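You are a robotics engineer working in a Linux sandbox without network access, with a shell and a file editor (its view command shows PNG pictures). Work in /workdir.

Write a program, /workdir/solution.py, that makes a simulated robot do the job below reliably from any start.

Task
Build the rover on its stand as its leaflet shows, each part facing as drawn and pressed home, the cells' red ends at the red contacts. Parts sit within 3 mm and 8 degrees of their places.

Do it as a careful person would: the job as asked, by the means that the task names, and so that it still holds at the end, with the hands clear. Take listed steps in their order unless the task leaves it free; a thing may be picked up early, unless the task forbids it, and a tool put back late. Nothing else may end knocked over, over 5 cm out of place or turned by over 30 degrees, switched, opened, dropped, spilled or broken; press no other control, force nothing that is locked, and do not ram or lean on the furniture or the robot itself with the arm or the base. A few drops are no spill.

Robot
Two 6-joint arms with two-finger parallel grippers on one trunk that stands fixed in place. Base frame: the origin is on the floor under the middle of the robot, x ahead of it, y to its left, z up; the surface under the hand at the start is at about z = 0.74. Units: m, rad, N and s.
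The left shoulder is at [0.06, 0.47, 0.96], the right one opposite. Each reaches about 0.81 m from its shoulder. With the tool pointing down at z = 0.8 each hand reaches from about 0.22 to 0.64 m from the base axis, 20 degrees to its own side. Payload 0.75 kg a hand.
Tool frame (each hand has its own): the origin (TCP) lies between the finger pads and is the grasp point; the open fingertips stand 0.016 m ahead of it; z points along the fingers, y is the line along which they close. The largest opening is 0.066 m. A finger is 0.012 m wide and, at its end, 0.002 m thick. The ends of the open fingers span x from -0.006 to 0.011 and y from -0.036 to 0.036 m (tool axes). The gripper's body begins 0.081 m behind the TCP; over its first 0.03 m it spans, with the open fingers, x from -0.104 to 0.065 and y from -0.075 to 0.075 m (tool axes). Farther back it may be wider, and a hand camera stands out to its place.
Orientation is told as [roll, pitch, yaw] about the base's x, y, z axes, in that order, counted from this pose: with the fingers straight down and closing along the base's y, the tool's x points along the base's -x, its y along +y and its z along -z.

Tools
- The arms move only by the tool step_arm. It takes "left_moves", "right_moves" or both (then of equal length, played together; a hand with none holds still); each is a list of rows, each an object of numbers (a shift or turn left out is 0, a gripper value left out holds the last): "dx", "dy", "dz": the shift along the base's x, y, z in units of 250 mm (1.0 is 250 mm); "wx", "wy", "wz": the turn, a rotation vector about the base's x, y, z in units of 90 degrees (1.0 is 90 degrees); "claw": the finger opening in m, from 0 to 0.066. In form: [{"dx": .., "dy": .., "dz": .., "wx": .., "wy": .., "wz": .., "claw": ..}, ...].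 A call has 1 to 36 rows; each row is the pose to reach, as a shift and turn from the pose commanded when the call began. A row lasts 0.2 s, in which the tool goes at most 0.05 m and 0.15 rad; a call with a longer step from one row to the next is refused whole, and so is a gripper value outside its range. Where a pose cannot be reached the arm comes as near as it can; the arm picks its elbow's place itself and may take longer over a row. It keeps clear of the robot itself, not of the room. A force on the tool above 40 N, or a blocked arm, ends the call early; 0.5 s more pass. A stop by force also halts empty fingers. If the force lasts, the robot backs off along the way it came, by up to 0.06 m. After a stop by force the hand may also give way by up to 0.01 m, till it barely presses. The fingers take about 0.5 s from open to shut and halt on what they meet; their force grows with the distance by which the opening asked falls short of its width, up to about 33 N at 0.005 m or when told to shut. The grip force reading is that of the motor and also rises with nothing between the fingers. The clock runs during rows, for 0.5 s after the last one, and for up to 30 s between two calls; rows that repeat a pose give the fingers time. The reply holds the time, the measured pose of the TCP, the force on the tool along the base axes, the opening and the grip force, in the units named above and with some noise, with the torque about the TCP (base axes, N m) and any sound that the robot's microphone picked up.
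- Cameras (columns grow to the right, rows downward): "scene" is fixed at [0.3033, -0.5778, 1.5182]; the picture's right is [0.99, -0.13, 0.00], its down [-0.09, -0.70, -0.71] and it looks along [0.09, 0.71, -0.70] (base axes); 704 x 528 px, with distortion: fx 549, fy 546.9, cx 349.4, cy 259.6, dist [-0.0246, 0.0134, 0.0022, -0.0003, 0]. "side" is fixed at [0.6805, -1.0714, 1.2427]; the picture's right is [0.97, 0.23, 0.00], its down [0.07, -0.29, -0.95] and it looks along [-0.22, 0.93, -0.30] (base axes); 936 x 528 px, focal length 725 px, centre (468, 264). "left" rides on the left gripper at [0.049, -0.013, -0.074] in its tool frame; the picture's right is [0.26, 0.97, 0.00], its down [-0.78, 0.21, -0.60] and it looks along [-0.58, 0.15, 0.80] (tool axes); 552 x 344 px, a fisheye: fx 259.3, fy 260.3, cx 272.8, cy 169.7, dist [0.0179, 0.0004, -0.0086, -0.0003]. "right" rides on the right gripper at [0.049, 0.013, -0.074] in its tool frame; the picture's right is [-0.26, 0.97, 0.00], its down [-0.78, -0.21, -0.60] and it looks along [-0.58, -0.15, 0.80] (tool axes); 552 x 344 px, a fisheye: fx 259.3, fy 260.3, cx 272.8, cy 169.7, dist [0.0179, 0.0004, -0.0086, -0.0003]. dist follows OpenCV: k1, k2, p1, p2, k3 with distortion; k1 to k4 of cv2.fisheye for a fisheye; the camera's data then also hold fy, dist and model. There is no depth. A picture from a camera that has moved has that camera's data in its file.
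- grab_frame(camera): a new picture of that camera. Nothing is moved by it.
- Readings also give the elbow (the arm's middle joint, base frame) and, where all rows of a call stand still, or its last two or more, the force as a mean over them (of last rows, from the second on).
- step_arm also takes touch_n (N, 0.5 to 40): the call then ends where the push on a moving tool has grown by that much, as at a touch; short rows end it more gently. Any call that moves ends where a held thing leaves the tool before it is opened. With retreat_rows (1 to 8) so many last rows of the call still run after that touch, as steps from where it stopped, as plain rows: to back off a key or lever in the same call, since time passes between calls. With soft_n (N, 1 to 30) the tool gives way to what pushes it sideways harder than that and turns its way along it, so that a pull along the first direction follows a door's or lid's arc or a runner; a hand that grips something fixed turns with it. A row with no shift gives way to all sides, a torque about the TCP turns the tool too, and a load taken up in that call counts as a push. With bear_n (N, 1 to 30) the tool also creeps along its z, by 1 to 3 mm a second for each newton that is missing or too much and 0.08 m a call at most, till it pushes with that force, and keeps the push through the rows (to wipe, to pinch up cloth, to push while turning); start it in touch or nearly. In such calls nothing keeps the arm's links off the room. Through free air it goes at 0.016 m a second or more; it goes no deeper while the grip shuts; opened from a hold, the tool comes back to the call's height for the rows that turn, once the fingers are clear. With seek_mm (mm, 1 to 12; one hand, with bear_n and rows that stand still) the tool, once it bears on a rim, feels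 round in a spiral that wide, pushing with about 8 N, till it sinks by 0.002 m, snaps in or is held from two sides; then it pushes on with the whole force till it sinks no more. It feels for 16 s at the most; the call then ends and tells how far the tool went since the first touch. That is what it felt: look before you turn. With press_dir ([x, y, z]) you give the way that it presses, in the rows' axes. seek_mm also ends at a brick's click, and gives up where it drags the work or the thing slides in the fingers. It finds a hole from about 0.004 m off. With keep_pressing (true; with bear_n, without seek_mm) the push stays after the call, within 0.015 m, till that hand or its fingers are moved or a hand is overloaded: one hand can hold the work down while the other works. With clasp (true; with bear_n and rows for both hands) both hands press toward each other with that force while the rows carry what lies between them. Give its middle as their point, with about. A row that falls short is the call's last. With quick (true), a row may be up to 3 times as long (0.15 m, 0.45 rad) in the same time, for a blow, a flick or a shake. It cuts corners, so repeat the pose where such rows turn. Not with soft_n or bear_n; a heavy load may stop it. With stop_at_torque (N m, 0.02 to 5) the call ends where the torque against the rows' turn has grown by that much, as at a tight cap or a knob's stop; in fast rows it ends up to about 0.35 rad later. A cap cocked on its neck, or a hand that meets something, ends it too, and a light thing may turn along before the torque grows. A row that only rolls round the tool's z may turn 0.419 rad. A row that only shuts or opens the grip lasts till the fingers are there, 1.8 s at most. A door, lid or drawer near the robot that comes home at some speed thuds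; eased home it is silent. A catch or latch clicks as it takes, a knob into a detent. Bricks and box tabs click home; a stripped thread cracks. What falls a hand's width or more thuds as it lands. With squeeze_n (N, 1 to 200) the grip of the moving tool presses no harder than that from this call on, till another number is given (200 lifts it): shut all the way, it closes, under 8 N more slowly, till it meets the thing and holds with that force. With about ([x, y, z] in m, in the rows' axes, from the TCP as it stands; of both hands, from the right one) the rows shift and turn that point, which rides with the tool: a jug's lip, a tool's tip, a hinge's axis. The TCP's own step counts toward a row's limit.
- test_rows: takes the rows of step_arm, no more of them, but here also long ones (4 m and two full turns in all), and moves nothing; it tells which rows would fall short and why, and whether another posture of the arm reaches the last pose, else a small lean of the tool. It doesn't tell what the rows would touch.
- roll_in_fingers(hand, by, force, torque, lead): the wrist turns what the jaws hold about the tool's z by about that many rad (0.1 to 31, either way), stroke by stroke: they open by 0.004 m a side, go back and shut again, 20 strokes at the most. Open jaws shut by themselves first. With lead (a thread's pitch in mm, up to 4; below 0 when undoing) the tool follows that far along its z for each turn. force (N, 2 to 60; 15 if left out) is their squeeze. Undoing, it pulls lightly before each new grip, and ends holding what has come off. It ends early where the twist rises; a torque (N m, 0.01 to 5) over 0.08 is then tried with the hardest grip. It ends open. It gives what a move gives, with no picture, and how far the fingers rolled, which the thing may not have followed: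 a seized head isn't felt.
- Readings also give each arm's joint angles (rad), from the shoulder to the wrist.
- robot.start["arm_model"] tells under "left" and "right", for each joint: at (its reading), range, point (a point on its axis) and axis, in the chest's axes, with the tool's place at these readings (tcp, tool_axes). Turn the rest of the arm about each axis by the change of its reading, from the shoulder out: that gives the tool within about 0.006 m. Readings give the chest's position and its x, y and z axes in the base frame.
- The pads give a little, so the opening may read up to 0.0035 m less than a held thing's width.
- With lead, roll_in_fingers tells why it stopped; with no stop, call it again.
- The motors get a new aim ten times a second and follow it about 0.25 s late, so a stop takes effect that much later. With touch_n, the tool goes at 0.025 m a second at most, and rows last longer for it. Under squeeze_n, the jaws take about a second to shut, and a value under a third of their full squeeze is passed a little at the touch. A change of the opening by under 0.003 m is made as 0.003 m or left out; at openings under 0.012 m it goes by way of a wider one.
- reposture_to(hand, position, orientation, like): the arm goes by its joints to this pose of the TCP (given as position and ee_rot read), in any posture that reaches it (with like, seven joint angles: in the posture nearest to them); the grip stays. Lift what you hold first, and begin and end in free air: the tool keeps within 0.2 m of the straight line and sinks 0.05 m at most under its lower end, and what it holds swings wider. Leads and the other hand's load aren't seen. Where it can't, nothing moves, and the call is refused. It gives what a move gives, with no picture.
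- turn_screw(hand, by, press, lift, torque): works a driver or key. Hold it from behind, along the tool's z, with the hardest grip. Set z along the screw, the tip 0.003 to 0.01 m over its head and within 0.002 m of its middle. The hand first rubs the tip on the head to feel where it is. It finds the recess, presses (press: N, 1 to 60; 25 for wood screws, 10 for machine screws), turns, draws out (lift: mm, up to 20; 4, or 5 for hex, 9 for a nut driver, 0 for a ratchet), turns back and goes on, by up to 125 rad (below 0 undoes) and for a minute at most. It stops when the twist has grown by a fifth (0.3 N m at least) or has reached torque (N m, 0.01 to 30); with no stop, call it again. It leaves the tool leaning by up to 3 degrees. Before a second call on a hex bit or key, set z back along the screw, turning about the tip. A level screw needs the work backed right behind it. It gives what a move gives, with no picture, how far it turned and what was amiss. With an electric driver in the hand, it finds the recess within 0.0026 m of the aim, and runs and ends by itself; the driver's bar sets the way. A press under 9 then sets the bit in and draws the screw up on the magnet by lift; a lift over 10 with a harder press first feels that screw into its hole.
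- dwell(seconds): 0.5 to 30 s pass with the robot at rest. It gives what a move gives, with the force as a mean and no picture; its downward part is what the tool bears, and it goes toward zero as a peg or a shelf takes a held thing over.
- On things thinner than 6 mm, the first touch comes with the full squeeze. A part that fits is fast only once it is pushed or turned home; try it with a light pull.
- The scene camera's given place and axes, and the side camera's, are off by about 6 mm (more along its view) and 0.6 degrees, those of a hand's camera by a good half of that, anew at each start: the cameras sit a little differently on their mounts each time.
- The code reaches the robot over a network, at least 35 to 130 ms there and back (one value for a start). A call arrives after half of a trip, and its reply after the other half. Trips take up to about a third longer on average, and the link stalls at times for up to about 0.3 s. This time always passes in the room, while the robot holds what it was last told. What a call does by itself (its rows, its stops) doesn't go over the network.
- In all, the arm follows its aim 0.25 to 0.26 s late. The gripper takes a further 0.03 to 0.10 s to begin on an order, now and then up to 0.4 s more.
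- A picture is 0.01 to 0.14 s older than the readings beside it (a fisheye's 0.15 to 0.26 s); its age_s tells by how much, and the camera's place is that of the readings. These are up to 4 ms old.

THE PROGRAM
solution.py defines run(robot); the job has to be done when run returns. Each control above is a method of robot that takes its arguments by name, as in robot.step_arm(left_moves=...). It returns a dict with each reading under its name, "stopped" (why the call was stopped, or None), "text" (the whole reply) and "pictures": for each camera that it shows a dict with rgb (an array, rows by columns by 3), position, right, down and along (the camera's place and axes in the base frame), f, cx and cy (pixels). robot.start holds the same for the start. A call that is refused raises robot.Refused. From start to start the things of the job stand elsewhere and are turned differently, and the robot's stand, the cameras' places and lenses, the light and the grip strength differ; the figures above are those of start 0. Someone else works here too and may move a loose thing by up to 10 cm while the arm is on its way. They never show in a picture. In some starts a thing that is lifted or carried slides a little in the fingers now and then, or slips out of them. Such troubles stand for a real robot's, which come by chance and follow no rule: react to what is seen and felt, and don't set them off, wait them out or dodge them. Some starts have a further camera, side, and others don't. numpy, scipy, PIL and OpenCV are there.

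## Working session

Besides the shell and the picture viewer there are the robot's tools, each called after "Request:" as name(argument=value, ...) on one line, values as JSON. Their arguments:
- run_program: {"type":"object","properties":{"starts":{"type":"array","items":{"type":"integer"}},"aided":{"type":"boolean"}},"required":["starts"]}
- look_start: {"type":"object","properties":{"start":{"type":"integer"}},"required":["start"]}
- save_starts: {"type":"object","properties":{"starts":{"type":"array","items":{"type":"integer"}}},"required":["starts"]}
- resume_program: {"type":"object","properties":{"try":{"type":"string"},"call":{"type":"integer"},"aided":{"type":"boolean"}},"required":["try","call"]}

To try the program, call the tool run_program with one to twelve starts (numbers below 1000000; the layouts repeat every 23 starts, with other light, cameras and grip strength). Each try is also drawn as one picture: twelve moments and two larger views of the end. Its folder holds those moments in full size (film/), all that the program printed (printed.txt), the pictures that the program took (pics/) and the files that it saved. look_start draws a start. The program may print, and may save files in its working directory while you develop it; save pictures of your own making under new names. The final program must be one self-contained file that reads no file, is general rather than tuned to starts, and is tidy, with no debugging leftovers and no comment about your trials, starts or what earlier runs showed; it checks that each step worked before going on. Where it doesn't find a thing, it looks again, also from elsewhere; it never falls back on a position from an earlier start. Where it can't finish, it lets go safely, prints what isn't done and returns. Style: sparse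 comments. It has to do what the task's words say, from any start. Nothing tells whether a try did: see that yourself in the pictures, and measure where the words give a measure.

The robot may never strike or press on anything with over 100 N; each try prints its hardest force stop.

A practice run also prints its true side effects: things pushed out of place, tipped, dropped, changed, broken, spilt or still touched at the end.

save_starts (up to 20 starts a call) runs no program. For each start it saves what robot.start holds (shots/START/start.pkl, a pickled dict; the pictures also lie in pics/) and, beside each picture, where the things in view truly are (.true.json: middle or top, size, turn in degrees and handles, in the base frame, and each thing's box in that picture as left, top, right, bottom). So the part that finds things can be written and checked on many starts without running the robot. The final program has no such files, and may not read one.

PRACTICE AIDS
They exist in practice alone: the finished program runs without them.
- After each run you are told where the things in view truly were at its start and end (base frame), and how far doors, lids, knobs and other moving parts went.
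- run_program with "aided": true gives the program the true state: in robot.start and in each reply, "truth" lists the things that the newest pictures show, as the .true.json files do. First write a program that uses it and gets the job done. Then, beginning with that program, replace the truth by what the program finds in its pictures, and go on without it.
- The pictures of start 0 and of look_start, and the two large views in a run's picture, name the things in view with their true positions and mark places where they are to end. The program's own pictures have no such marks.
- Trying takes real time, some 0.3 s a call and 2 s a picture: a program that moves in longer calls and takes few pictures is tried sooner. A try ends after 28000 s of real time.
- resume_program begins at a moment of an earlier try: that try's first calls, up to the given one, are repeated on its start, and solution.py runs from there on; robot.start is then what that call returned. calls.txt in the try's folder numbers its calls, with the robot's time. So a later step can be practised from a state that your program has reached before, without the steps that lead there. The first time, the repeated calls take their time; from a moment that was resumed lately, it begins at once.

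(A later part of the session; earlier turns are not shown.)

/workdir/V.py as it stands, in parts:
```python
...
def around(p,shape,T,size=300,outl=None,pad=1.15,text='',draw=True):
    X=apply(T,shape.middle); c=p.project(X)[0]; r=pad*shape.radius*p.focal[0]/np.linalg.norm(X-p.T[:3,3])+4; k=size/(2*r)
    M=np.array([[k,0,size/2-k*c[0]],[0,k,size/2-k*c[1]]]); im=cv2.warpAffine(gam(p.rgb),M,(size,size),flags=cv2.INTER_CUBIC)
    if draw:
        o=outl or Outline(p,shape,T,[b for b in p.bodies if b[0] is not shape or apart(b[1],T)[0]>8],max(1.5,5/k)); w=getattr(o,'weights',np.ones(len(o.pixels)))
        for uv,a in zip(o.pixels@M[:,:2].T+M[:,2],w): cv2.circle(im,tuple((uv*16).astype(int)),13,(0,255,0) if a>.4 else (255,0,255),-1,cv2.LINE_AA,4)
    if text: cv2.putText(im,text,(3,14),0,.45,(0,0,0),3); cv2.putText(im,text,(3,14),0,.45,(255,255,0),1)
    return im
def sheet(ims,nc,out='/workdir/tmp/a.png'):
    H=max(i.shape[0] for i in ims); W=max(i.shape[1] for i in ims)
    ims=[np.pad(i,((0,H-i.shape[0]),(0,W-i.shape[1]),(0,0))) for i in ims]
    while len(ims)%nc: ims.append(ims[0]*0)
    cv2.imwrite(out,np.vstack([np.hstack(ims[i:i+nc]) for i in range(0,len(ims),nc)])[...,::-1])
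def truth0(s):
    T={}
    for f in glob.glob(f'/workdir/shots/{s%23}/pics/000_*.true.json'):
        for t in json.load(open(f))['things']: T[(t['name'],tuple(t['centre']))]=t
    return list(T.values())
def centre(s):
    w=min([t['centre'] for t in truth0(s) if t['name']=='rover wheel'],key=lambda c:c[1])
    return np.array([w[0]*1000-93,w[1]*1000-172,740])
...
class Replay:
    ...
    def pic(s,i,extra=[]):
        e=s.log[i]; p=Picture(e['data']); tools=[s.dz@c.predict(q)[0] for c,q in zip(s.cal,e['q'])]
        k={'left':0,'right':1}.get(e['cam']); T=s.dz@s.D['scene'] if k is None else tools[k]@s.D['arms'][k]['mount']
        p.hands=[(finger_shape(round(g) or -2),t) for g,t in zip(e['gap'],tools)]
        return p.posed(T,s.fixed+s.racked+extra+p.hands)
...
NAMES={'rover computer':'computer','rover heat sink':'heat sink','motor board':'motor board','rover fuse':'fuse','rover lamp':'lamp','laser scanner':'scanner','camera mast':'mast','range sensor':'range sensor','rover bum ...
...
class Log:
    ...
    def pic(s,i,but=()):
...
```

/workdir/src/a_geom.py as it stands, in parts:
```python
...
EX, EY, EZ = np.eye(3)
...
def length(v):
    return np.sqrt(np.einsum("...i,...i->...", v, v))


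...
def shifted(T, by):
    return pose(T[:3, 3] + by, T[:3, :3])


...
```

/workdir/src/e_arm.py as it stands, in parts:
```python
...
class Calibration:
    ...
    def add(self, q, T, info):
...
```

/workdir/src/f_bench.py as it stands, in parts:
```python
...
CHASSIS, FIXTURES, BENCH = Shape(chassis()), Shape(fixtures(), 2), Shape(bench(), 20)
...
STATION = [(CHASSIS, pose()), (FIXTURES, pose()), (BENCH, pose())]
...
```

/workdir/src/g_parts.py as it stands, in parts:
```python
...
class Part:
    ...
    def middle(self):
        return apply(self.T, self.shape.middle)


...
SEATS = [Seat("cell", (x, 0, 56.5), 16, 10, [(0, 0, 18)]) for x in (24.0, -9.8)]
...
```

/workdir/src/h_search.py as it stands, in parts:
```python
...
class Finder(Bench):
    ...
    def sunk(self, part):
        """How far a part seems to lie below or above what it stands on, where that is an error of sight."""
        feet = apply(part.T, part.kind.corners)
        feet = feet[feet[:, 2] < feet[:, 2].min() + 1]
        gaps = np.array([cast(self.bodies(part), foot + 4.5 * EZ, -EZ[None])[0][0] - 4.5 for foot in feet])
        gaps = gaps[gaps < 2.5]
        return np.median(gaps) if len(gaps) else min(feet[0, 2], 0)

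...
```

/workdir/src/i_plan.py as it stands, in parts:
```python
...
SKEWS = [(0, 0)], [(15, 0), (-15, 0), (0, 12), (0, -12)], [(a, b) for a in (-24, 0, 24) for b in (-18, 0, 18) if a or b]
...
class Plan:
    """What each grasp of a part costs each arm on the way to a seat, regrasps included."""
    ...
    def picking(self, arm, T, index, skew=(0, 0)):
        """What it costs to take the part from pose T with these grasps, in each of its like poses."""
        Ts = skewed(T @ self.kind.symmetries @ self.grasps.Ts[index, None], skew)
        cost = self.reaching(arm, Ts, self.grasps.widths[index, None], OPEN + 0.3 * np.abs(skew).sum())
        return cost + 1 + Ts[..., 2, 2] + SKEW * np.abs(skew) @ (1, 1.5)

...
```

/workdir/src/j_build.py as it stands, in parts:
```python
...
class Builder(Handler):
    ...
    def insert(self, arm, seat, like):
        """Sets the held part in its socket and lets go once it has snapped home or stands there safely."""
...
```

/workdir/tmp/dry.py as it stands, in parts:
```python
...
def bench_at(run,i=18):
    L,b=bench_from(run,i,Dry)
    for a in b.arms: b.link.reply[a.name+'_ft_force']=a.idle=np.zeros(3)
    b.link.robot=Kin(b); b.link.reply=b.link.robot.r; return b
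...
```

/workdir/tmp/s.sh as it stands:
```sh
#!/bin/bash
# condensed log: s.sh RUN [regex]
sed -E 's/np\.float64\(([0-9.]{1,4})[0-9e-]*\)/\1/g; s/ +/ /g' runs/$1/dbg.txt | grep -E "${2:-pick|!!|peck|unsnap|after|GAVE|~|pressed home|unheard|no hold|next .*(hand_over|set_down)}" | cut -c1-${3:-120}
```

View /workdir/tmp/a.png

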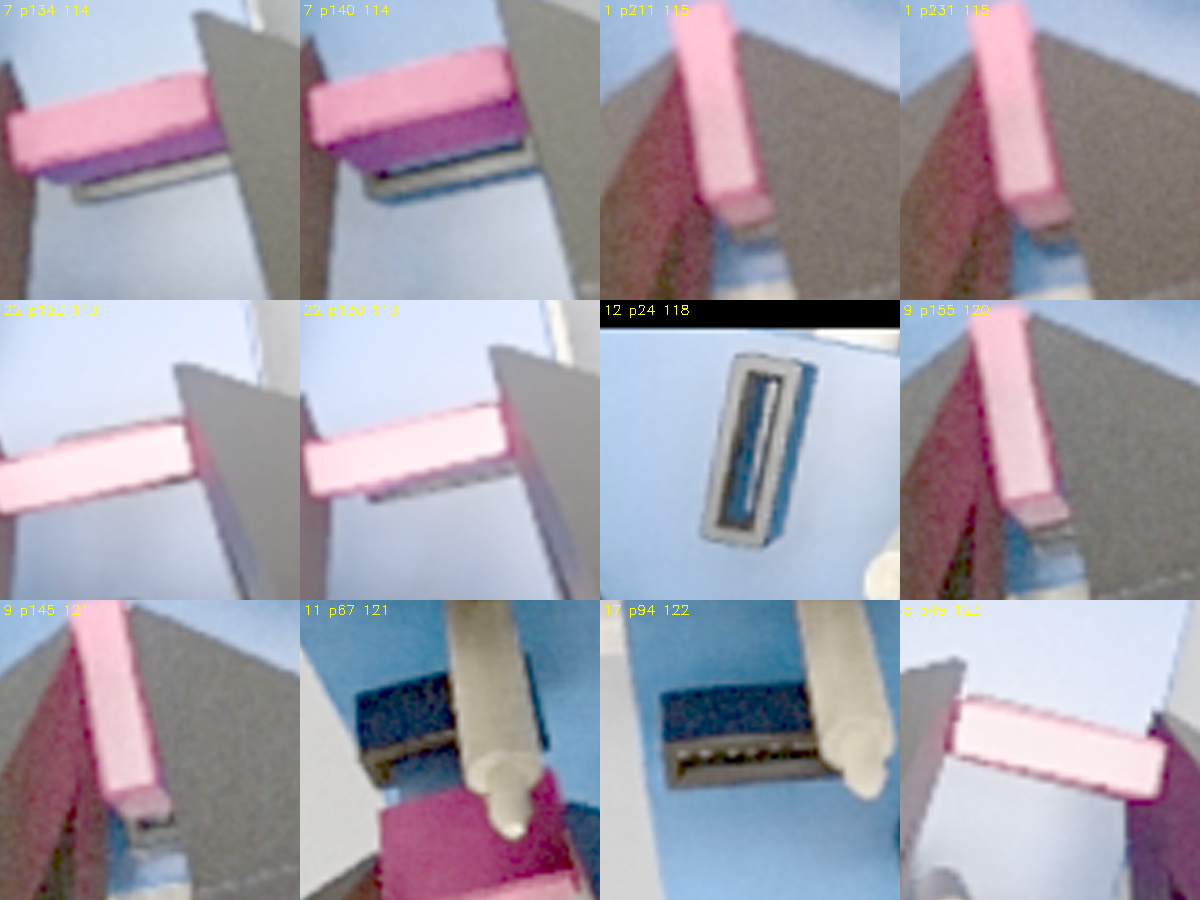

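```bash
cd /workdir && for r in 2 9; do echo == $r; tmp/s.sh 016_start$r "pick|!!|peck|unsnap|after|GAVE|~ st|thud|pressed home|no hold|next .*(hand_over|set_down)|perched" 118 | grep -v -E "(peck|unsnapped) fuse|fuse doesn't|peck .* 0$" | awk '{k=$0; sub(/^ *[0-9]+ c[0-9]+ p[0-9]+ /,"",k); if(k!=last)print; last=k}' | sed -E 's/ c[0-9]+ / /; s/ w \[.*//; s/sunk.*//' ; done
```

```text
== 2
 143 p28 pick cell left cost 1.9 (0, 0) 18.0 [ 0.3 -0. -1. ] [-0.9 0. 12.5] 
 175 p33 ~ stopped in row 2 (left hand): the held thing left the tool; the commanded pose is now the measured one 
 187 p35 !! the cell has slipped out
 213 p40 pick cell left cost 0.6 (0, 0) 18.0 [-1. -0. -0.3] [1.2 0. 9.3] 
 256 p48 after cell True 2 1.14 [-0. 1.1 1. ] 2.7
 267 p50 pick cell left cost 1.6 (0, 0) 18.0 [-0.5 0. -0.9] [ 1.8 -0. 12.1] 
 311 p58 after cell True 2 1.02 [-0.2 -0.2 1. ] 0.6
 329 p61 !! the fuse isn't where it was seen
 346 p66 pick fuse left cost 12.3 (0, 0) 20.0 [-1. 0. 0.] [ 3.6 -0. 10. ] 
 363 p68 next fuse left [('insert', inf), ('hand_over', 10.1)]
 849 p149 next fuse right [('insert', inf), ('hand_over', 19.3), ('set_down', 16.7)]
 880 p152 pick fuse right cost 10.6 (0, 0) 20.0 [-1. 0. 0.] [ 3.6 -0. 10. ] 
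 898 p154 next fuse right [('insert', inf), ('hand_over', 8.8)]
1247 p217 after fuse False 2 -0.89 [-0.7 2.1 1. ] 1.5
1268 p220 !! the fuse isn't where it was seen
1310 p228 pick fuse right cost 18.2 (24, 18) 19.0 [-0.7 0. 0.7] [1.7 0. 8.3] 
1332 p229 !! the fingers can't get round the fuse
1338 p231 pick fuse right cost 18.3 (24, -18) 19.0 [-0.9 0. 0.5] [3.1 0. 8.2] 
1362 p232 ~ stopped in row 1 (right hand): the force on the tool passed its limit at 55 N (the readings are from 
1365 p232 !! the fuse isn't between the fingers
1372 p234 pick fuse right cost 18.9 (0, 0) 19.0 [-0.9 0. -0.5] [ 0. 0. 13.5] 
1391 p236 next fuse right [('insert', inf), ('hand_over', 18.7), ('set_down', 15.8)]
1391 p236 ~ stopped in row 7 (right hand): the arm was blocked; the commanded pose is now the measured one stoppe
1396 p236 !! the arm was stopped on its way
1396 p236 GAVE UP fuse the arm was stopped on its way
1424 p239 pick lamp right cost 0.5 (0, 0) 14.0 [ 0.2 0.1 -1. ] [ 0. 0. 17.] 
1478 p247 after lamp True 2 0.93 [0.1 0.2 0.1] 0.3
1491 p249 pick lamp right cost 0.7 (0, 0) 14.0 [ 0. 0.3 -1. ] [ 0. 0. 17.] 
1539 p257 after lamp True 2 0.83 [-0.1 0.1 -0. ] 0.4
1550 p259 pick computer left cost 2.4 (0, 0) 9.2 [ 0. -0. -1.] [-27. 0. 6.8] 
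1607 p267 after computer True 2 1.35 [ 0.1 0.1 -0.1] 0.2
1619 p269 pick heat sink right cost 1.4 (0, 0) 20.0 [-0. -0.5 -0.9] [ 0. 0. 13.] 
1677 p279 after heat sink True 2 1.00 [0.1 0.2 0.4] 0.1
1694 p281 pick motor board left cost 17.4 (-24, 18) 40.0 [-0.9 0. 0.5] [9. 0. 8.3] 
1724 p282 !! the motor board isn't between the fingers
1733 p284 !! the motor board can't be reached
1867 p316 GAVE UP motor board the motor board can't be reached
1883 p318 pick scanner left cost 1.2 (0, 0) 42.0 [-0.4 -0.3 -0.9] [ 0. 0. 27.] 
1987 p327 after scanner True 1 0.38 [ 0.3 -0.5 -0.2] 0.1
2000 p329 pick bumper right cost 0.5 (0, 0) 12.0 [ 0. 0.3 -1. ] [ 0. 0. 17.] 
2070 p338 after bumper True 2 1.26 [-0.4 0.2 0.9] 1.3
2088 p341 !! the range sensor can't be reached
2166 p358 pick range sensor right cost 19.3 (24, 18) 45.0 [-0.9 0. -0.5] [ 2.1 0. 15.2] 
2180 p359 !! the fingers can't get round the range sensor
2192 p362 !! the range sensor can't be reached
2312 p390 GAVE UP range sensor the range sensor can't be reached
2323 p392 pick mast right cost 7.2 (0, 0) 34.0 [-1. 0. 0.3] [-2. 0. 93.] 
2348 p394 next mast right [('insert', inf), ('hand_over', 8.2)]
2437 p405 after mast True 2 0.38 [-0. 0.2 -1.6] 2.7
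2453 p407 pick wheel left cost 7.3 (0, 0) 20.0 [ 0. -0. -1.] [ 0. 0. 21.] 
2478 p409 next wheel left [('insert', inf), ('hand_over', 7.9)]
2543 p415 ~ stopped in row 3 (right hand): the arm was blocked; the commanded pose is now the measured one heard
2547 p418 after wheel True 2 1.27 [-0.2 -0. -0.1] 0.2
2561 p420 pick wheel left cost 3.6 (0, 0) 55.4 [-1. -0. -0.] [0. 0. 0.] 
2634 p428 after wheel True 2 1.38 [-0.2 -0.1 -0. ] 0.4
2656 p430 pick wheel left cost 1.2 (0, 0) 55.4 [-0.7 0.7 -0. ] [0. 0. 0.] 
== 9
 101 p20 pick cell left cost 3.0 (0, 0) 18.0 [ 0. -0. -1.] [ 0. 0. 12.6] 
 152 p28 after cell True 2 0.90 [-0.1 0.3 0.6] 1.0
 164 p30 pick cell left cost 2.6 (0, 0) 18.0 [ 0. 0. -1.] [-0. -0. 12.6] 
 224 p38 after cell True 2 0.97 [-0.3 0.3 1.3] 3.4
 237 p40 !! the fuse can't be reached
 284 p48 pick fuse right cost 31.2 (24, 0) 20.0 [-0.7 -0.7 0. ] [ 2.5 2.5 10. ] 
 300 p50 next fuse right [('insert', inf), ('set_down', 15.4)]
 348 p53 pick fuse left cost 10.1 (0, 0) 20.0 [-1. 0. 0.] [ 2.4 -0. 10. ] 
 362 p55 next fuse left [('insert', inf), ('hand_over', 8.5)]
 431 p66 after fuse False 2 1.11 [-0.1 0.5 4.9] 0.9
 443 p68 perched fuse 3.5 2.8 0
 471 p70 pressed home fuse False 3.3
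 478 p72 pick fuse right cost 1.6 (0, 0) 5.0 [ 0. 0.7 -0.7] [ 0. 0. 17.] 
 998 p158 after fuse False 2 -0.64 [ 2.6 -1.3 3.8] 3.8
1016 p161 !! the fuse isn't where it was seen
1027 p164 GAVE UP fuse the fuse isn't where it was seen
1035 p166 pick lamp right cost 0.3 (0, 0) 14.0 [-0. 0. -1.] [ 0. 0. 15.2] 
1089 p174 after lamp True 2 0.73 [ 0.1 -0.1 0.2] 1.6
1100 p176 pick lamp right cost 0.5 (0, 0) 14.0 [-0.2 -0.1 -1. ] [-0. 0. 17.] 
1150 p184 after lamp True 2 0.84 [-0. 0.4 -0.2] 0.3
1161 p186 pick computer left cost 2.7 (0, 0) 9.2 [ 0. -0.3 -1. ] [-27. 0.6 7.9] 
1211 p194 after computer True 2 1.29 [ 0.1 -0.3 -0.4] 0.3
1226 p196 pick heat sink left cost 1.0 (0, 0) 20.0 [ 0.5 0. -0.9] [ 0. 0. 13.] 
1270 p204 after heat sink True 2 1.14 [ 0. -0.5 0. ] 0.6
1282 p206 pick motor board right cost 8.7 (0, 0) 40.0 [-0.7 0. 0.7] [0. 0. 8.3] 
1298 p208 next motor board right [('insert', inf), ('hand_over', 8.9)]
1367 p217 after motor board True 2 1.13 [ 0.2 -0. 0.6] 0.4
1379 p219 pick scanner right cost 0.6 (0, 0) 42.0 [ 0. 0.5 -0.9] [ 0. 0. 27.] 
1469 p228 after scanner True 2 0.53 [-1.3 0.6 0.4] 2.6
1469 p228 ~ stopped in row 3 (left hand): the force on the tool passed its limit at 50 N (the readings are from 
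1471 p228 !! the arm was stopped on its way
1494 p231 pick bumper right cost 0.5 (0, 0) 12.0 [ 0. -0.3 -1. ] [ 0. 0. 17.] 
1551 p240 after bumper True 2 0.60 [1. 0.7 0.7] 3.8
1565 p242 !! the range sensor can't be reached
1767 p279 GAVE UP range sensor the range sensor can't be reached
1780 p281 pick mast right cost 10.1 (0, -12) 34.0 [-1. 0. -0.3] [-2. 0. 93.] 
1799 p283 next mast right [('insert', inf), ('hand_over', 8.5)]
1875 p292 after mast True 2 0.40 [-1.5 2. 0.2] 1.6
1893 p294 pick wheel left cost 7.3 (0, 0) 20.0 [ 0.3 0. -1. ] [-5.4 0. 20.3] 
1919 p296 next wheel left [('insert', inf), ('hand_over', 7.8)]
1996 p302 ~ stopped in row 3 (right hand): the arm was blocked; the commanded pose is now the measured one heard
2000 p305 after wheel True 2 1.18 [ 0.1 0.5 -0.3] 0.4
2019 p307 pick wheel left cost 6.8 (0, 0) 55.4 [-0.7 -0.7 -0. ] [0. 0. 0.] 
2043 p309 next wheel left [('insert', inf), ('hand_over', 8.0), ('set_down', 5.7)]
2082 p312 pick wheel right cost 0.6 (0, 0) 55.4 [ 0.2 -0.9 0.4] [0. 0. 0.] 
2137 p320 after wheel True 2 1.07 [-0.2 0.9 -0.3] 0.8
2149 p322 pick wheel left cost 1.2 (0, 0) 55.4 [-0.7 -0.7 -0.2] [-0. 0. 0.] 
2203 p330 after wheel True 2 1.13 [ 0. -0.5 -0.5] 0.5
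2216 p332 pick wheel left cost 1.0 (0, 0) 55.4 [ 0. -0.9 -0.5] [0. 0. 0.] 
2273 p340 after wheel True 2 0.95 [-0.1 -0.7 -0.2] 0.2
```

```bash
cd /workdir && cat > tmp/q6.py <<'E'
import sys; sys.path.insert(0,'/workdir')
from V import *
im=np.full((1100,900,3),255,np.uint8)
def px(x,y): return (int(450-y*0.9),int(1000-(x+200)*2))
rows=[]
for s in range(23):
    c=centre(s); out=[]
    for t in truth0(s):
        n=NAMES.get(t['name'],t['name']); p=np.array(t['centre'])*1000
        if n in('cell','wheel'): continue
        r=min(np.hypot(p[0]-60,p[1]-470),np.hypot(p[0]-60,p[1]+470))
        rows.append((s,n,p,p-c,r,t['tilt']))
        if r>660 or abs(p[1]-c[1])>370 or p[0]-c[0]<-170: out.append('%s(%d,%d,%d|%d,%d r%d t%d)'%(n,*p[:2],p[2]-740,*(p-c)[:2],r,t['tilt']))
    print(s,c[:2],len([r for r in rows if r[0]==s]),' '.join(out))
P=np.array([r[3] for r in rows]); print(P.min(0),P.max(0)); P=np.array([r[2] for r in rows]); print(P.min(0),P.max(0))
E
python tmp/q6.py
```

```text
0 [462. 129.] 10 scanner(288,163,18|-174,34 r382 t0)
1 [462. -21.] 10 lamp(617,-2,12|155,19 r727 t0) lamp(584,-427,12|122,-406 r525 t0) mast(642,92,9|180,113 r693 t82) range sensor(676,-232,7|214,-211 r660 t90) bumper(445,-424,10|-17,-403 r387 t0)
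2 [462.  29.] 10 motor board(629,60,12|167,31 r701 t93) lamp(525,-359,12|63,-388 r478 t0)
3 [462. -21.] 10 heat sink(637,126,8|175,147 r671 t0) mast(653,-21,9|191,0 r743 t82) range sensor(629,-98,7|167,-77 r679 t90)
4 [412. -71.] 10 
5 [462.  29.] 10 scanner(619,-94,18|157,-123 r673 t0)
6 [ 412. -171.] 10 mast(436,-570,9|24,-399 r389 t82)
7 [462. -71.] 10 
8 [412.  29.] 10 range sensor(663,-195,7|251,-224 r662 t90)
9 [462. -21.] 10 heat sink(467,355,8|5,376 r422 t0) fuse(732,-249,3|270,-228 r707 t90) range sensor(616,21,7|154,42 r714 t90)
10 [462. -21.] 10 heat sink(281,70,8|-181,91 r456 t0) lamp(616,-97,12|154,-76 r669 t0) mast(677,-420,9|215,-399 r619 t82)
11 [462. -21.] 10 mast(438,-443,9|-24,-422 r378 t82)
12 [462. 129.] 10 lamp(685,-132,12|223,-261 r710 t0) range sensor(598,-23,10|136,-152 r699 t94)
13 [462.  29.] 10 computer(552,418,8|90,389 r494 t0) mast(633,57,9|171,28 r706 t82)
14 [462. -21.] 10 fuse(653,-137,3|191,-116 r680 t90) lamp(629,-63,12|167,-42 r699 t0) lamp(280,-156,12|-182,-135 r383 t0)
15 [462.  79.] 10 lamp(624,-88,12|162,-167 r681 t0)
16 [462. -21.] 10 fuse(646,-411,3|184,-390 r588 t90)
17 [462.  29.] 10 motor board(741,-230,12|279,-259 r722 t93) bumper(291,-26,10|-171,-55 r500 t0)
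18 [462.  29.] 10 motor board(603,80,12|141,51 r668 t93) mast(617,-74,11|155,-103 r683 t84) range sensor(434,-353,7|-28,-382 r391 t90)
19 [462.  79.] 10 computer(399,460,8|-63,381 r339 t0) fuse(647,152,3|185,73 r667 t90) lamp(633,-106,12|171,-185 r678 t0) mast(596,62,11|134,-17 r673 t85) range sensor(548,-306,7|86,-385 r514 t90) bumper(680,-233,10|218,-312 r663 t0)
20 [ 462. -121.] 10 lamp(277,-255,12|-185,-134 r305 t0)
21 [462. -21.] 10 lamp(283,-160,12|-179,-139 r381 t0)
22 [462. -21.] 10 heat sink(635,-42,8|173,-21 r716 t0) fuse(551,-451,3|89,-430 r491 t90) lamp(530,-403,12|68,-382 r474 t0)
[-185. -430.    3.] [279. 389.  22.]
[ 277. -570.  743.] [741. 490. 762.]
```

```bash
cd /workdir && cat tmp/dry.py | head -60; for r in 1 2 3 9 12 17 22; do echo == $r; grep -E "can't be reached" runs/016_start$r/dbg.txt | awk '{k=$6 $7; if(k!=last)print; last=k}' | grep -v GAVE; done
```

```text
exec(open('/workdir/V.py').read())
np.set_printoptions(precision=1)
QUIET=('  feel','  press','  eased','grip','watch','closed','peck','slid','after','steady')
B=None
def dbg(*a):
    if not str(a[0]).startswith(QUIET): print('%4.0f'%(B.link.reply['t'] if B else 0),*a)
def dbg_after(*a): pass
class Kin:
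    """Rows are followed exactly; the world is an oracle."""
    def __init__(s,b): s.b=b; s.cmd={a.name:a.motors.forward(a.aim) for a in b.arms}; s.r=dict(b.link.reply); s.r['t']=0; s.snap=False; s.want=None
    def step_arm(s,**k):
        r=s.r=dict(s.r); r['stopped']=None; r['text']='heard: snap'*s.snap; s.snap=False
        for a in s.b.arms:
            h=a.name
            if h+'_moves' in k:
                rows=k[h+'_moves']; assert len(rows)<=36; T0=P=s.cmd[h]; r['t']+=.6+.2*len(rows)
                for w in rows:
                    T=nudged(T0,row_step(w)); d=apart(P,T); assert d[0]<50 and d[1]<.15,d; P=T
                s.cmd[h]=T; qa=a.motors.solve(T)[0]; q=a.q; goal=qa+a.sag(qa+a.sag(qa)); pl=.8*a.play(goal); q=np.clip(q,goal-pl,goal+pl); T=a.motors.forward(q)
                if (qa>JOINT_RANGE[:,1]).any() or (qa<JOINT_RANGE[:,0]).any(): print('LIMIT',h,qa)
                r[h+'_position']=T[:3,3]/1000; r[h+'_ee_rot']=Rotation.from_matrix(T[:3,:3]@TOOL_DOWN).as_euler('xyz'); r[h+'_ft_force']=np.zeros(3)
                if 'claw' in rows[-1]: r[h+'_finger_gap']=rows[-1]['claw'] or (s.want or 0)/1000
        return r
class Seen: sighted=True
class Dry(Builder):
    def look(s,arm,*but): s.jolted=False; return Seen
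    def examine(s,part): pass
    @staticmethod
    def match(part,T,*a): return T,1.0
    def close_on(s,arm,part,seen,G,width,skew=(0,0)):
        s.link.robot.want=width-.8; g=Builder.close_on(arm,part,seen,G,width,skew); s.link.robot.want=None; return g
    def press(s,arm,*a): s.link.robot.snap=True; arm.grip(None)
def bench_at(run,i=18):
    L,b=bench_from(run,i,Dry)
    for a in b.arms: b.link.reply[a.name+'_ft_force']=a.idle=np.zeros(3)
    b.link.robot=Kin(b); b.link.reply=b.link.robot.r; return b
if __name__=='__main__':
    B=bench_at(sys.argv[1],int(sys.argv[2]) if len(sys.argv)>2 else 18); t=time.time()
    for seat in SEATS:
        if not any(p.seat is seat for p in B.parts):
            try: B.fill(seat)
            except Trouble as e: print('GAVE UP',e); B.finish()
    print('cpu',time.time()-t,'t',B.link.reply['t'])
== 1
1955 c1239 p270 !! the lamp can't be reached
== 2
1733 c1119 p284 !! the motor board can't be reached
2088 c1327 p341 !! the range sensor can't be reached
== 3
 988 c665 p150 !! the mast can't be reached
== 9
 237 c149 p40 !! the fuse can't be reached
1565 c1062 p242 !! the range sensor can't be reached
== 12
 214 c132 p39 !! the fuse can't be reached
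1036 c681 p146 !! the range sensor can't be reached
== 17
 258 c160 p48 !! the fuse can't be reached
== 22
1040 c695 p167 !! the heat sink can't be reached
```

```bash
cd /workdir && cat > tmp/q7.py <<'E'
exec(open('/workdir/tmp/dry.py').read().split("if __name__")[0])
CASES=[('016_start1',270,'lamp'),('016_start2',284,'motor board'),('016_start2',280,'motor board'),('016_start2',341,'range sensor'),('016_start3',150,'mast'),('016_start9',40,'fuse'),('016_start9',242,'range sensor'),('016_start12',39,'fuse'),('016_start12',146,'range sensor'),('016_start17',48,'fuse'),('016_start22',167,'heat sink')]
def case(run,i,name):
    b=bench_at(run,i+1); part=min([p for p in b.parts if p.name==name and not p.seat and p.T is not None],key=lambda p:-p.middle[0]); part.T=shifted(part.T,-b.sunk(part)*EZ)
    seat=next(s for s in SEATS if s.name==name); return b,part,seat
if __name__=='__main__':
  ims=[]
  for run,i,name in CASES:
    b,part,seat=case(run,i,name); plan=Plan(b,part,seat); G=part.kind.grasps; ev=np.arange(len(G.Ts))
    L=Log(run); p=L.pic(i,[name]); ims.append(around(p,part.shape,part.T,300,pad=max(1.5,75/part.shape.radius),text=run[9:]+' '+name))
    def count(skews):
        return [sum(np.isfinite(plan.picking(a,part.T,ev,s)).sum() for s in skews) for a in b.arms]
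    sk=sum(SKEWS,[]); out=[count(sk)]; full=b.obstacles
    b.obstacles=lambda *but:[(CHASSIS,b.rover)]+STATION[1:]; out.append(count(sk))
    b.obstacles=lambda *but:STATION[2:]; out.append(count(sk)); out.append(count(sk[:1]))
    print(run,name,part.middle,[int(length((part.middle-a.chain.shoulder)[:2])) for a in b.arms],'down',-part.T[2,:3],'all/bare/free/free0',np.array(out).tolist(),'offs',[np.round(a.calibration.offsets[1:3]*57.3,1).tolist() for a in b.arms])
  sheet(ims,4)
E
OMP_NUM_THREADS=1 python tmp/q7.py
```

```text
016_start1 lamp [152.5  16.2  12. ] [726, 737] down [ 0. -0. -1.] all/bare/free/free0 [[0, 0], [0, 0], [20, 368], [4, 14]] offs [[-0.1, -0.3], [-0.1, -0.3]]
016_start2 motor board [168.1  18.   11.8] [721, 762] down [-1.  0.  0.] all/bare/free/free0 [[0, 0], [0, 0], [28, 0], [0, 0]] offs [[-0.2, 0.4], [-0.2, -0.5]]
016_start2 motor board [164.8  29.9  12.3] [711, 767] down [-1. -0.  0.] all/bare/free/free0 [[14, 0], [14, 0], [147, 0], [0, 0]] offs [[-0.2, 0.4], [-0.2, -0.5]]
016_start2 range sensor [ 254.2 -446.4    9.2] [1118, 663] down [ 1.   0.  -0.2] all/bare/free/free0 [[0, 0], [0, 0], [0, 0], [0, 0]] offs [[-0.2, 0.4], [-0.2, -0.5]]
016_start3 mast [187.   -0.2   8.8] [764, 731] down [-1.   0.  -0.1] all/bare/free/free0 [[0, 0], [0, 0], [0, 737], [0, 87]] offs [[0.0, 0.3], [-0.1, -0.0]]
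016_start9 fuse [ 268.4 -228.1    2.4] [970, 707] down [-1.  0. -0.] all/bare/free/free0 [[0, 0], [0, 0], [0, 0], [0, 0]] offs [[-0.2, -0.3], [-0.1, -0.0]]
016_start9 range sensor [151.9  40.2   7.4] [700, 743] down [-1.  0. -0.] all/bare/free/free0 [[0, 0], [0, 0], [0, 0], [0, 0]] offs [[-0.2, -0.3], [-0.1, -0.0]]
016_start12 fuse [ -11.3 -116.     3.5] [613, 607] down [1.  0.  0.1] all/bare/free/free0 [[0, 0], [16, 0], [88, 0], [24, 0]] offs [[0.2, -0.0], [-0.2, -0.8]]
016_start12 range sensor [ 136.4 -152.7   10.1] [741, 687] down [-1.  -0.1  0.1] all/bare/free/free0 [[1, 0], [3, 0], [30, 0], [2, 0]] offs [[0.2, -0.0], [-0.2, -0.8]]
016_start17 fuse [132.1  92.4   2.6] [631, 802] down [-1.  0.  0.] all/bare/free/free0 [[0, 0], [0, 0], [0, 0], [0, 0]] offs [[0.3, -0.0], [-0.2, 0.3]]
016_start22 heat sink [170.5 -21.3   8. ] [775, 725] down [ 0. -0. -1.] all/bare/free/free0 [[0, 0], [0, 0], [0, 156], [0, 10]] offs [[-0.1, 0.2], [0.1, 0.2]]
```

View /workdir/tmp/a.png

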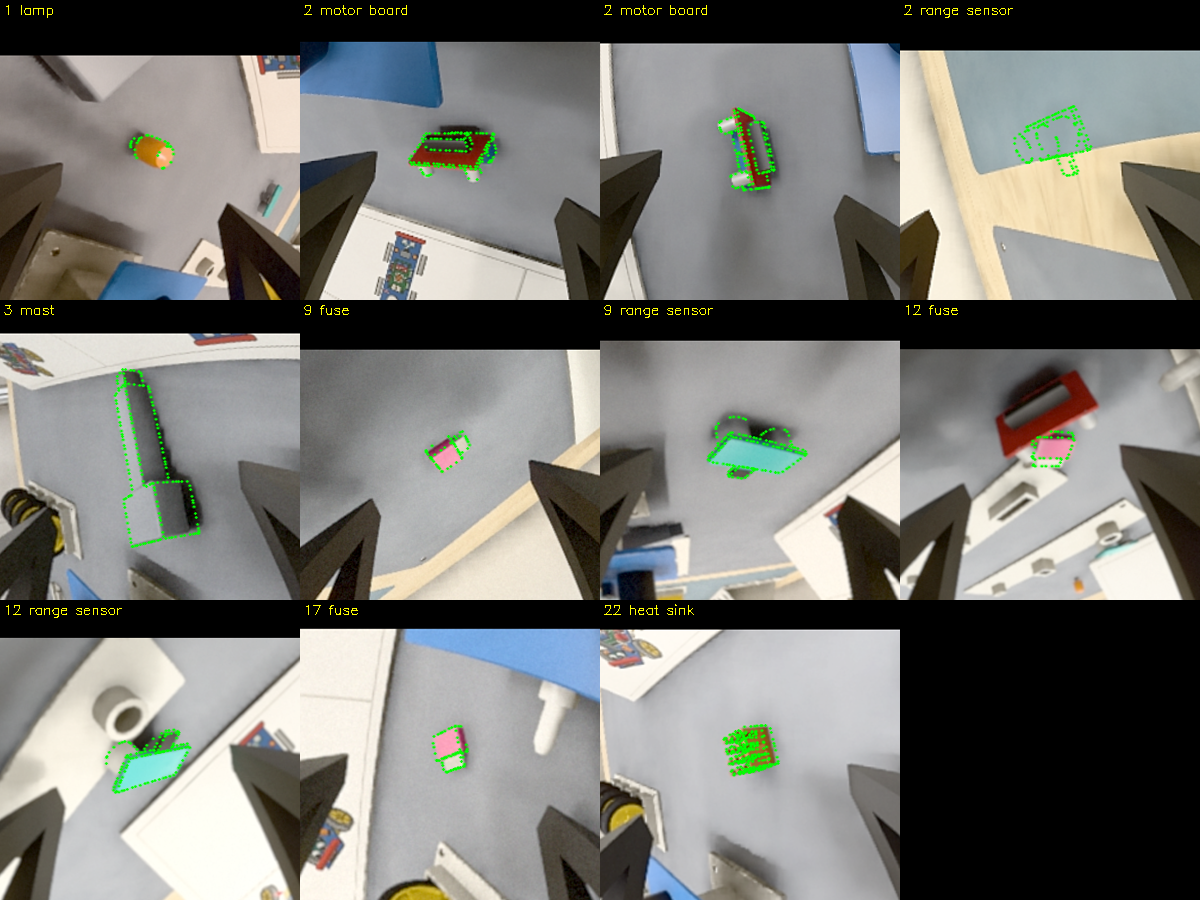

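```bash
cd /workdir && f(){ tmp/s.sh 016_start$1 "$2" 150 | awk '{k=$0; sub(/^ *[0-9]+ c[0-9]+ p[0-9]+ /,"",k); if(k!=last)print; last=k}' | sed -E 's/ c[0-9]+ / /; s/ w \[.*//'; }; echo 17; f 17 "scanner" | head -20; echo 7; f 7 "(pick|after|perched|home|GAVE|!!).* fuse|~ st|thud" | grep -v "doesn't go" | head -30; echo 2; f 2 "(identify|examine) range" | head -12; echo 11;  f 11 "~ st|!!|thud"; echo 12; f 12 "~ st|!!|thud|pick range"; echo 5;  f 5 "~ st|!!|thud"; echo 3;  f 3 "~ st|!!|thud"; echo 22;  f 22 "~ st|!!|thud" | grep -v fuse
```

```text
17
 74 p17 identify scanner [340. -24. 5.] [1. 1.] 2
1069 p168 GAVE UP scanner no place to look from
7
 311 p49 pick fuse right cost 17.9 (0, 0) 19.0 [-1. 0. 0.] [ 3.6 -0. 13.5] sunk -0.1 
 350 p54 pick fuse right cost 17.9 (0, 0) 19.0 [ 1. -0. 0.] [-3.6 0. 13.5] sunk -0.1 
 391 p59 pick fuse left cost 11.7 (0, 0) 20.0 [-1. 0. 0.] [ 3.6 -0. 10. ] sunk -0.2 
 689 p103 pick fuse right cost 17.5 (0, 0) 19.0 [-1. 0. 0.] [ 3.6 -0. 13.5] sunk -0.6 
 742 p108 pick fuse left cost 10.7 (0, 0) 20.0 [-1. 0. 0.] [ 3.6 -0. 10. ] sunk 0.7 
1157 p169 after fuse False 2 0.80 [0.6 0.2 3.7] 2.2
2150 p303 ~ stopped in row 6 (left hand): the force on the tool passed its limit at 40 N (the readings are from after the stop); the commanded p
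2
 76 p17 identify range sensor [ 12. -432. 30.] [0.5 0.5] 4
 76 p17 identify range sensor [ 52. -432. 30.] [0.5 0.5] 4
 76 p17 identify range sensor [ 140. -172. 5.] [0.5 0.5] 4
 76 p17 identify range sensor [-144. -432. 30.] [0.6 0.5] 4
 76 p17 identify range sensor [ 252. -432. 30.] [0.7 0.6] 3
 76 p17 identify range sensor [ -28. -432. 30.] [0.5 0.5] 4
2083 p340 examine range sensor [0.6 0.5 0.5] [0.53] (18.1, 2.41)
2088 p341 examine range sensor [0.5 0.5 0.5] [0.46] (17.4, 2.38)
2096 p343 examine range sensor [0.7 0.6 0.5] [0.56] (12.5, 3.14)
2102 p345 examine range sensor [0.7 0.7 0.6] [0.62] (7.60, 0.07)
2110 p346 examine range sensor [0.6 0.6 0.6] [0.56] (6.97, 0.07)
2120 p348 examine range sensor [0.6 0.6 0.6] [0.56] (2.29, 0.10)
11
 210 p40 !! the fuse isn't where it was seen
 228 p45 !! the fuse can't be reached
1327 p194 ~ stopped in row 3 (right hand): the arm was blocked; the commanded pose is now the measured one heard: snap | stopped in row 3 (right 
1410 p205 ~ stopped in row 4 (right hand): the force on the tool passed its limit at 40 N (the readings are from after the stop); the commanded p
1413 p205 !! the arm was stopped on its way
1421 p209 ~ stopped in row 2 (right hand): the force on the tool passed its limit at 41 N (the readings are from after the stop); the commanded p
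12
 214 p39 !! the fuse can't be reached
 301 p47 ~ stopped in row 1 (right hand): the force on the tool passed its limit at 40 N (the readings are from after the stop); the commanded po
1036 p146 !! the range sensor can't be reached
1056 p149 pick range sensor left cost 21.8 (24, 18) 45.0 [-0.5 0. 0.9] [ 0.6 0. 13. ] sunk 1.0 
1078 p150 !! the range sensor isn't between the fingers
1088 p152 !! the range sensor can't be reached
1608 p228 ~ stopped in row 3 (left hand): the arm was blocked; the commanded pose is now the measured one heard: snap | stopped in row 3 (left h
5
 207 p39 !! the fuse can't be reached
1012 p155 ~ stopped in row 12 (right hand): the held thing left the tool; the commanded pose is now the measured one heard: thud, thud | stopped 
1016 p155 !! the arm was stopped on its way
1016 p156 !! the mast has slipped out
1206 p183 ~ stopped in row 3 (right hand): the arm was blocked; the commanded pose is now the measured one stopped in row 3 (right hand): the arm
1259 p191 ~ stopped in row 3 (right hand): the arm was blocked (hand on something outside); the commanded pose is now the measured one heard: sna
1262 p191 !! the arm was stopped
1396 p208 ~ stopped in row 3 (left hand): the arm was blocked; the commanded pose is now the measured one heard: snap | stopped in row 3 (left ha
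3
 988 p150 !! the mast can't be reached
1237 p195 ~ stopped in row 3 (right hand): the arm was blocked; the commanded pose is now the measured one heard: snap | stopped in row 3 (right 
22
1040 p167 !! the heat sink can't be reached
1890 p284 ~ stopped in row 3 (right hand): the arm was blocked; the commanded pose is now the measured one heard: snap | stopped in row 3 (right
1994 p296 !! no free way for the arm
```

```bash
cd /workdir && cat > tmp/q8.py <<'E'
# moves of loose parts that the program did not make
import sys; sys.path.insert(0,'/workdir')
from V import *
for run in sys.argv[1:]:
    try: L=Log(run)
    except Exception: continue
    start0={}
    for t in truth0(L.n): start0.setdefault(NAMES[t['name']],[]).append(np.array(t['centre'])*1000-L.c)
    touched=set(); told=set(); ts=[]; t=0
    for k,r in L.calls:
        if r: t=r['t']
        else: ts.append(t)
    for i,e in enumerate(L.pics):
        for n,T,h,g,s in e['parts']:
            if h: touched.add(n)
        for t in e['truth'] or []:
            n=NAMES.get(t['name']); c=np.array(t['centre'])*1000-L.c
            if n in touched or n not in start0: continue
            d=min(start0[n],key=lambda p:length(p-c))
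            if length(d-c)>4 and n not in told: told.add(n); print(run,'p%d t%d'%(i,ts[i]),n,d,'->',c,'tilt',t['tilt'],'%.0f'%length(d-c))
E
python tmp/q8.py $(ls runs | grep -E "^01[456]")
```

```text
014_start0 p60 t426 computer [-55. 323.  15.] -> [-104.  369.    8.] tilt 0 68
014_start13 p137 t1082 mast [171.  28.   9.] -> [199.  10.   9.] tilt 82 33
014_start20 p23 t148 scanner [-160.   78.   18.] -> [-176.  103.   17.] tilt 37 30
014_start20 p177 t1669 motor board [ 31. 134.  12.] -> [ 34. 137.  12.] tilt 93 4
016_start1 p18 t97 lamp [ 122. -406.   12.] -> [ 143. -502.    7.] tilt 90 98
016_start11 p38 t201 fuse [ 130. -337.    6.] -> [ 205. -342.    3.] tilt 90 75
016_start12 p151 t1083 range sensor [ 136. -152.   10.] -> [ 163. -155.    7.] tilt 90 27
016_start2 p59 t318 fuse [-147.   73.    3.] -> [-185.  122.    3.] tilt 90 62
016_start2 p283 t1725 motor board [167.  31.  12.] -> [171.  20.  12.] tilt 93 12
```

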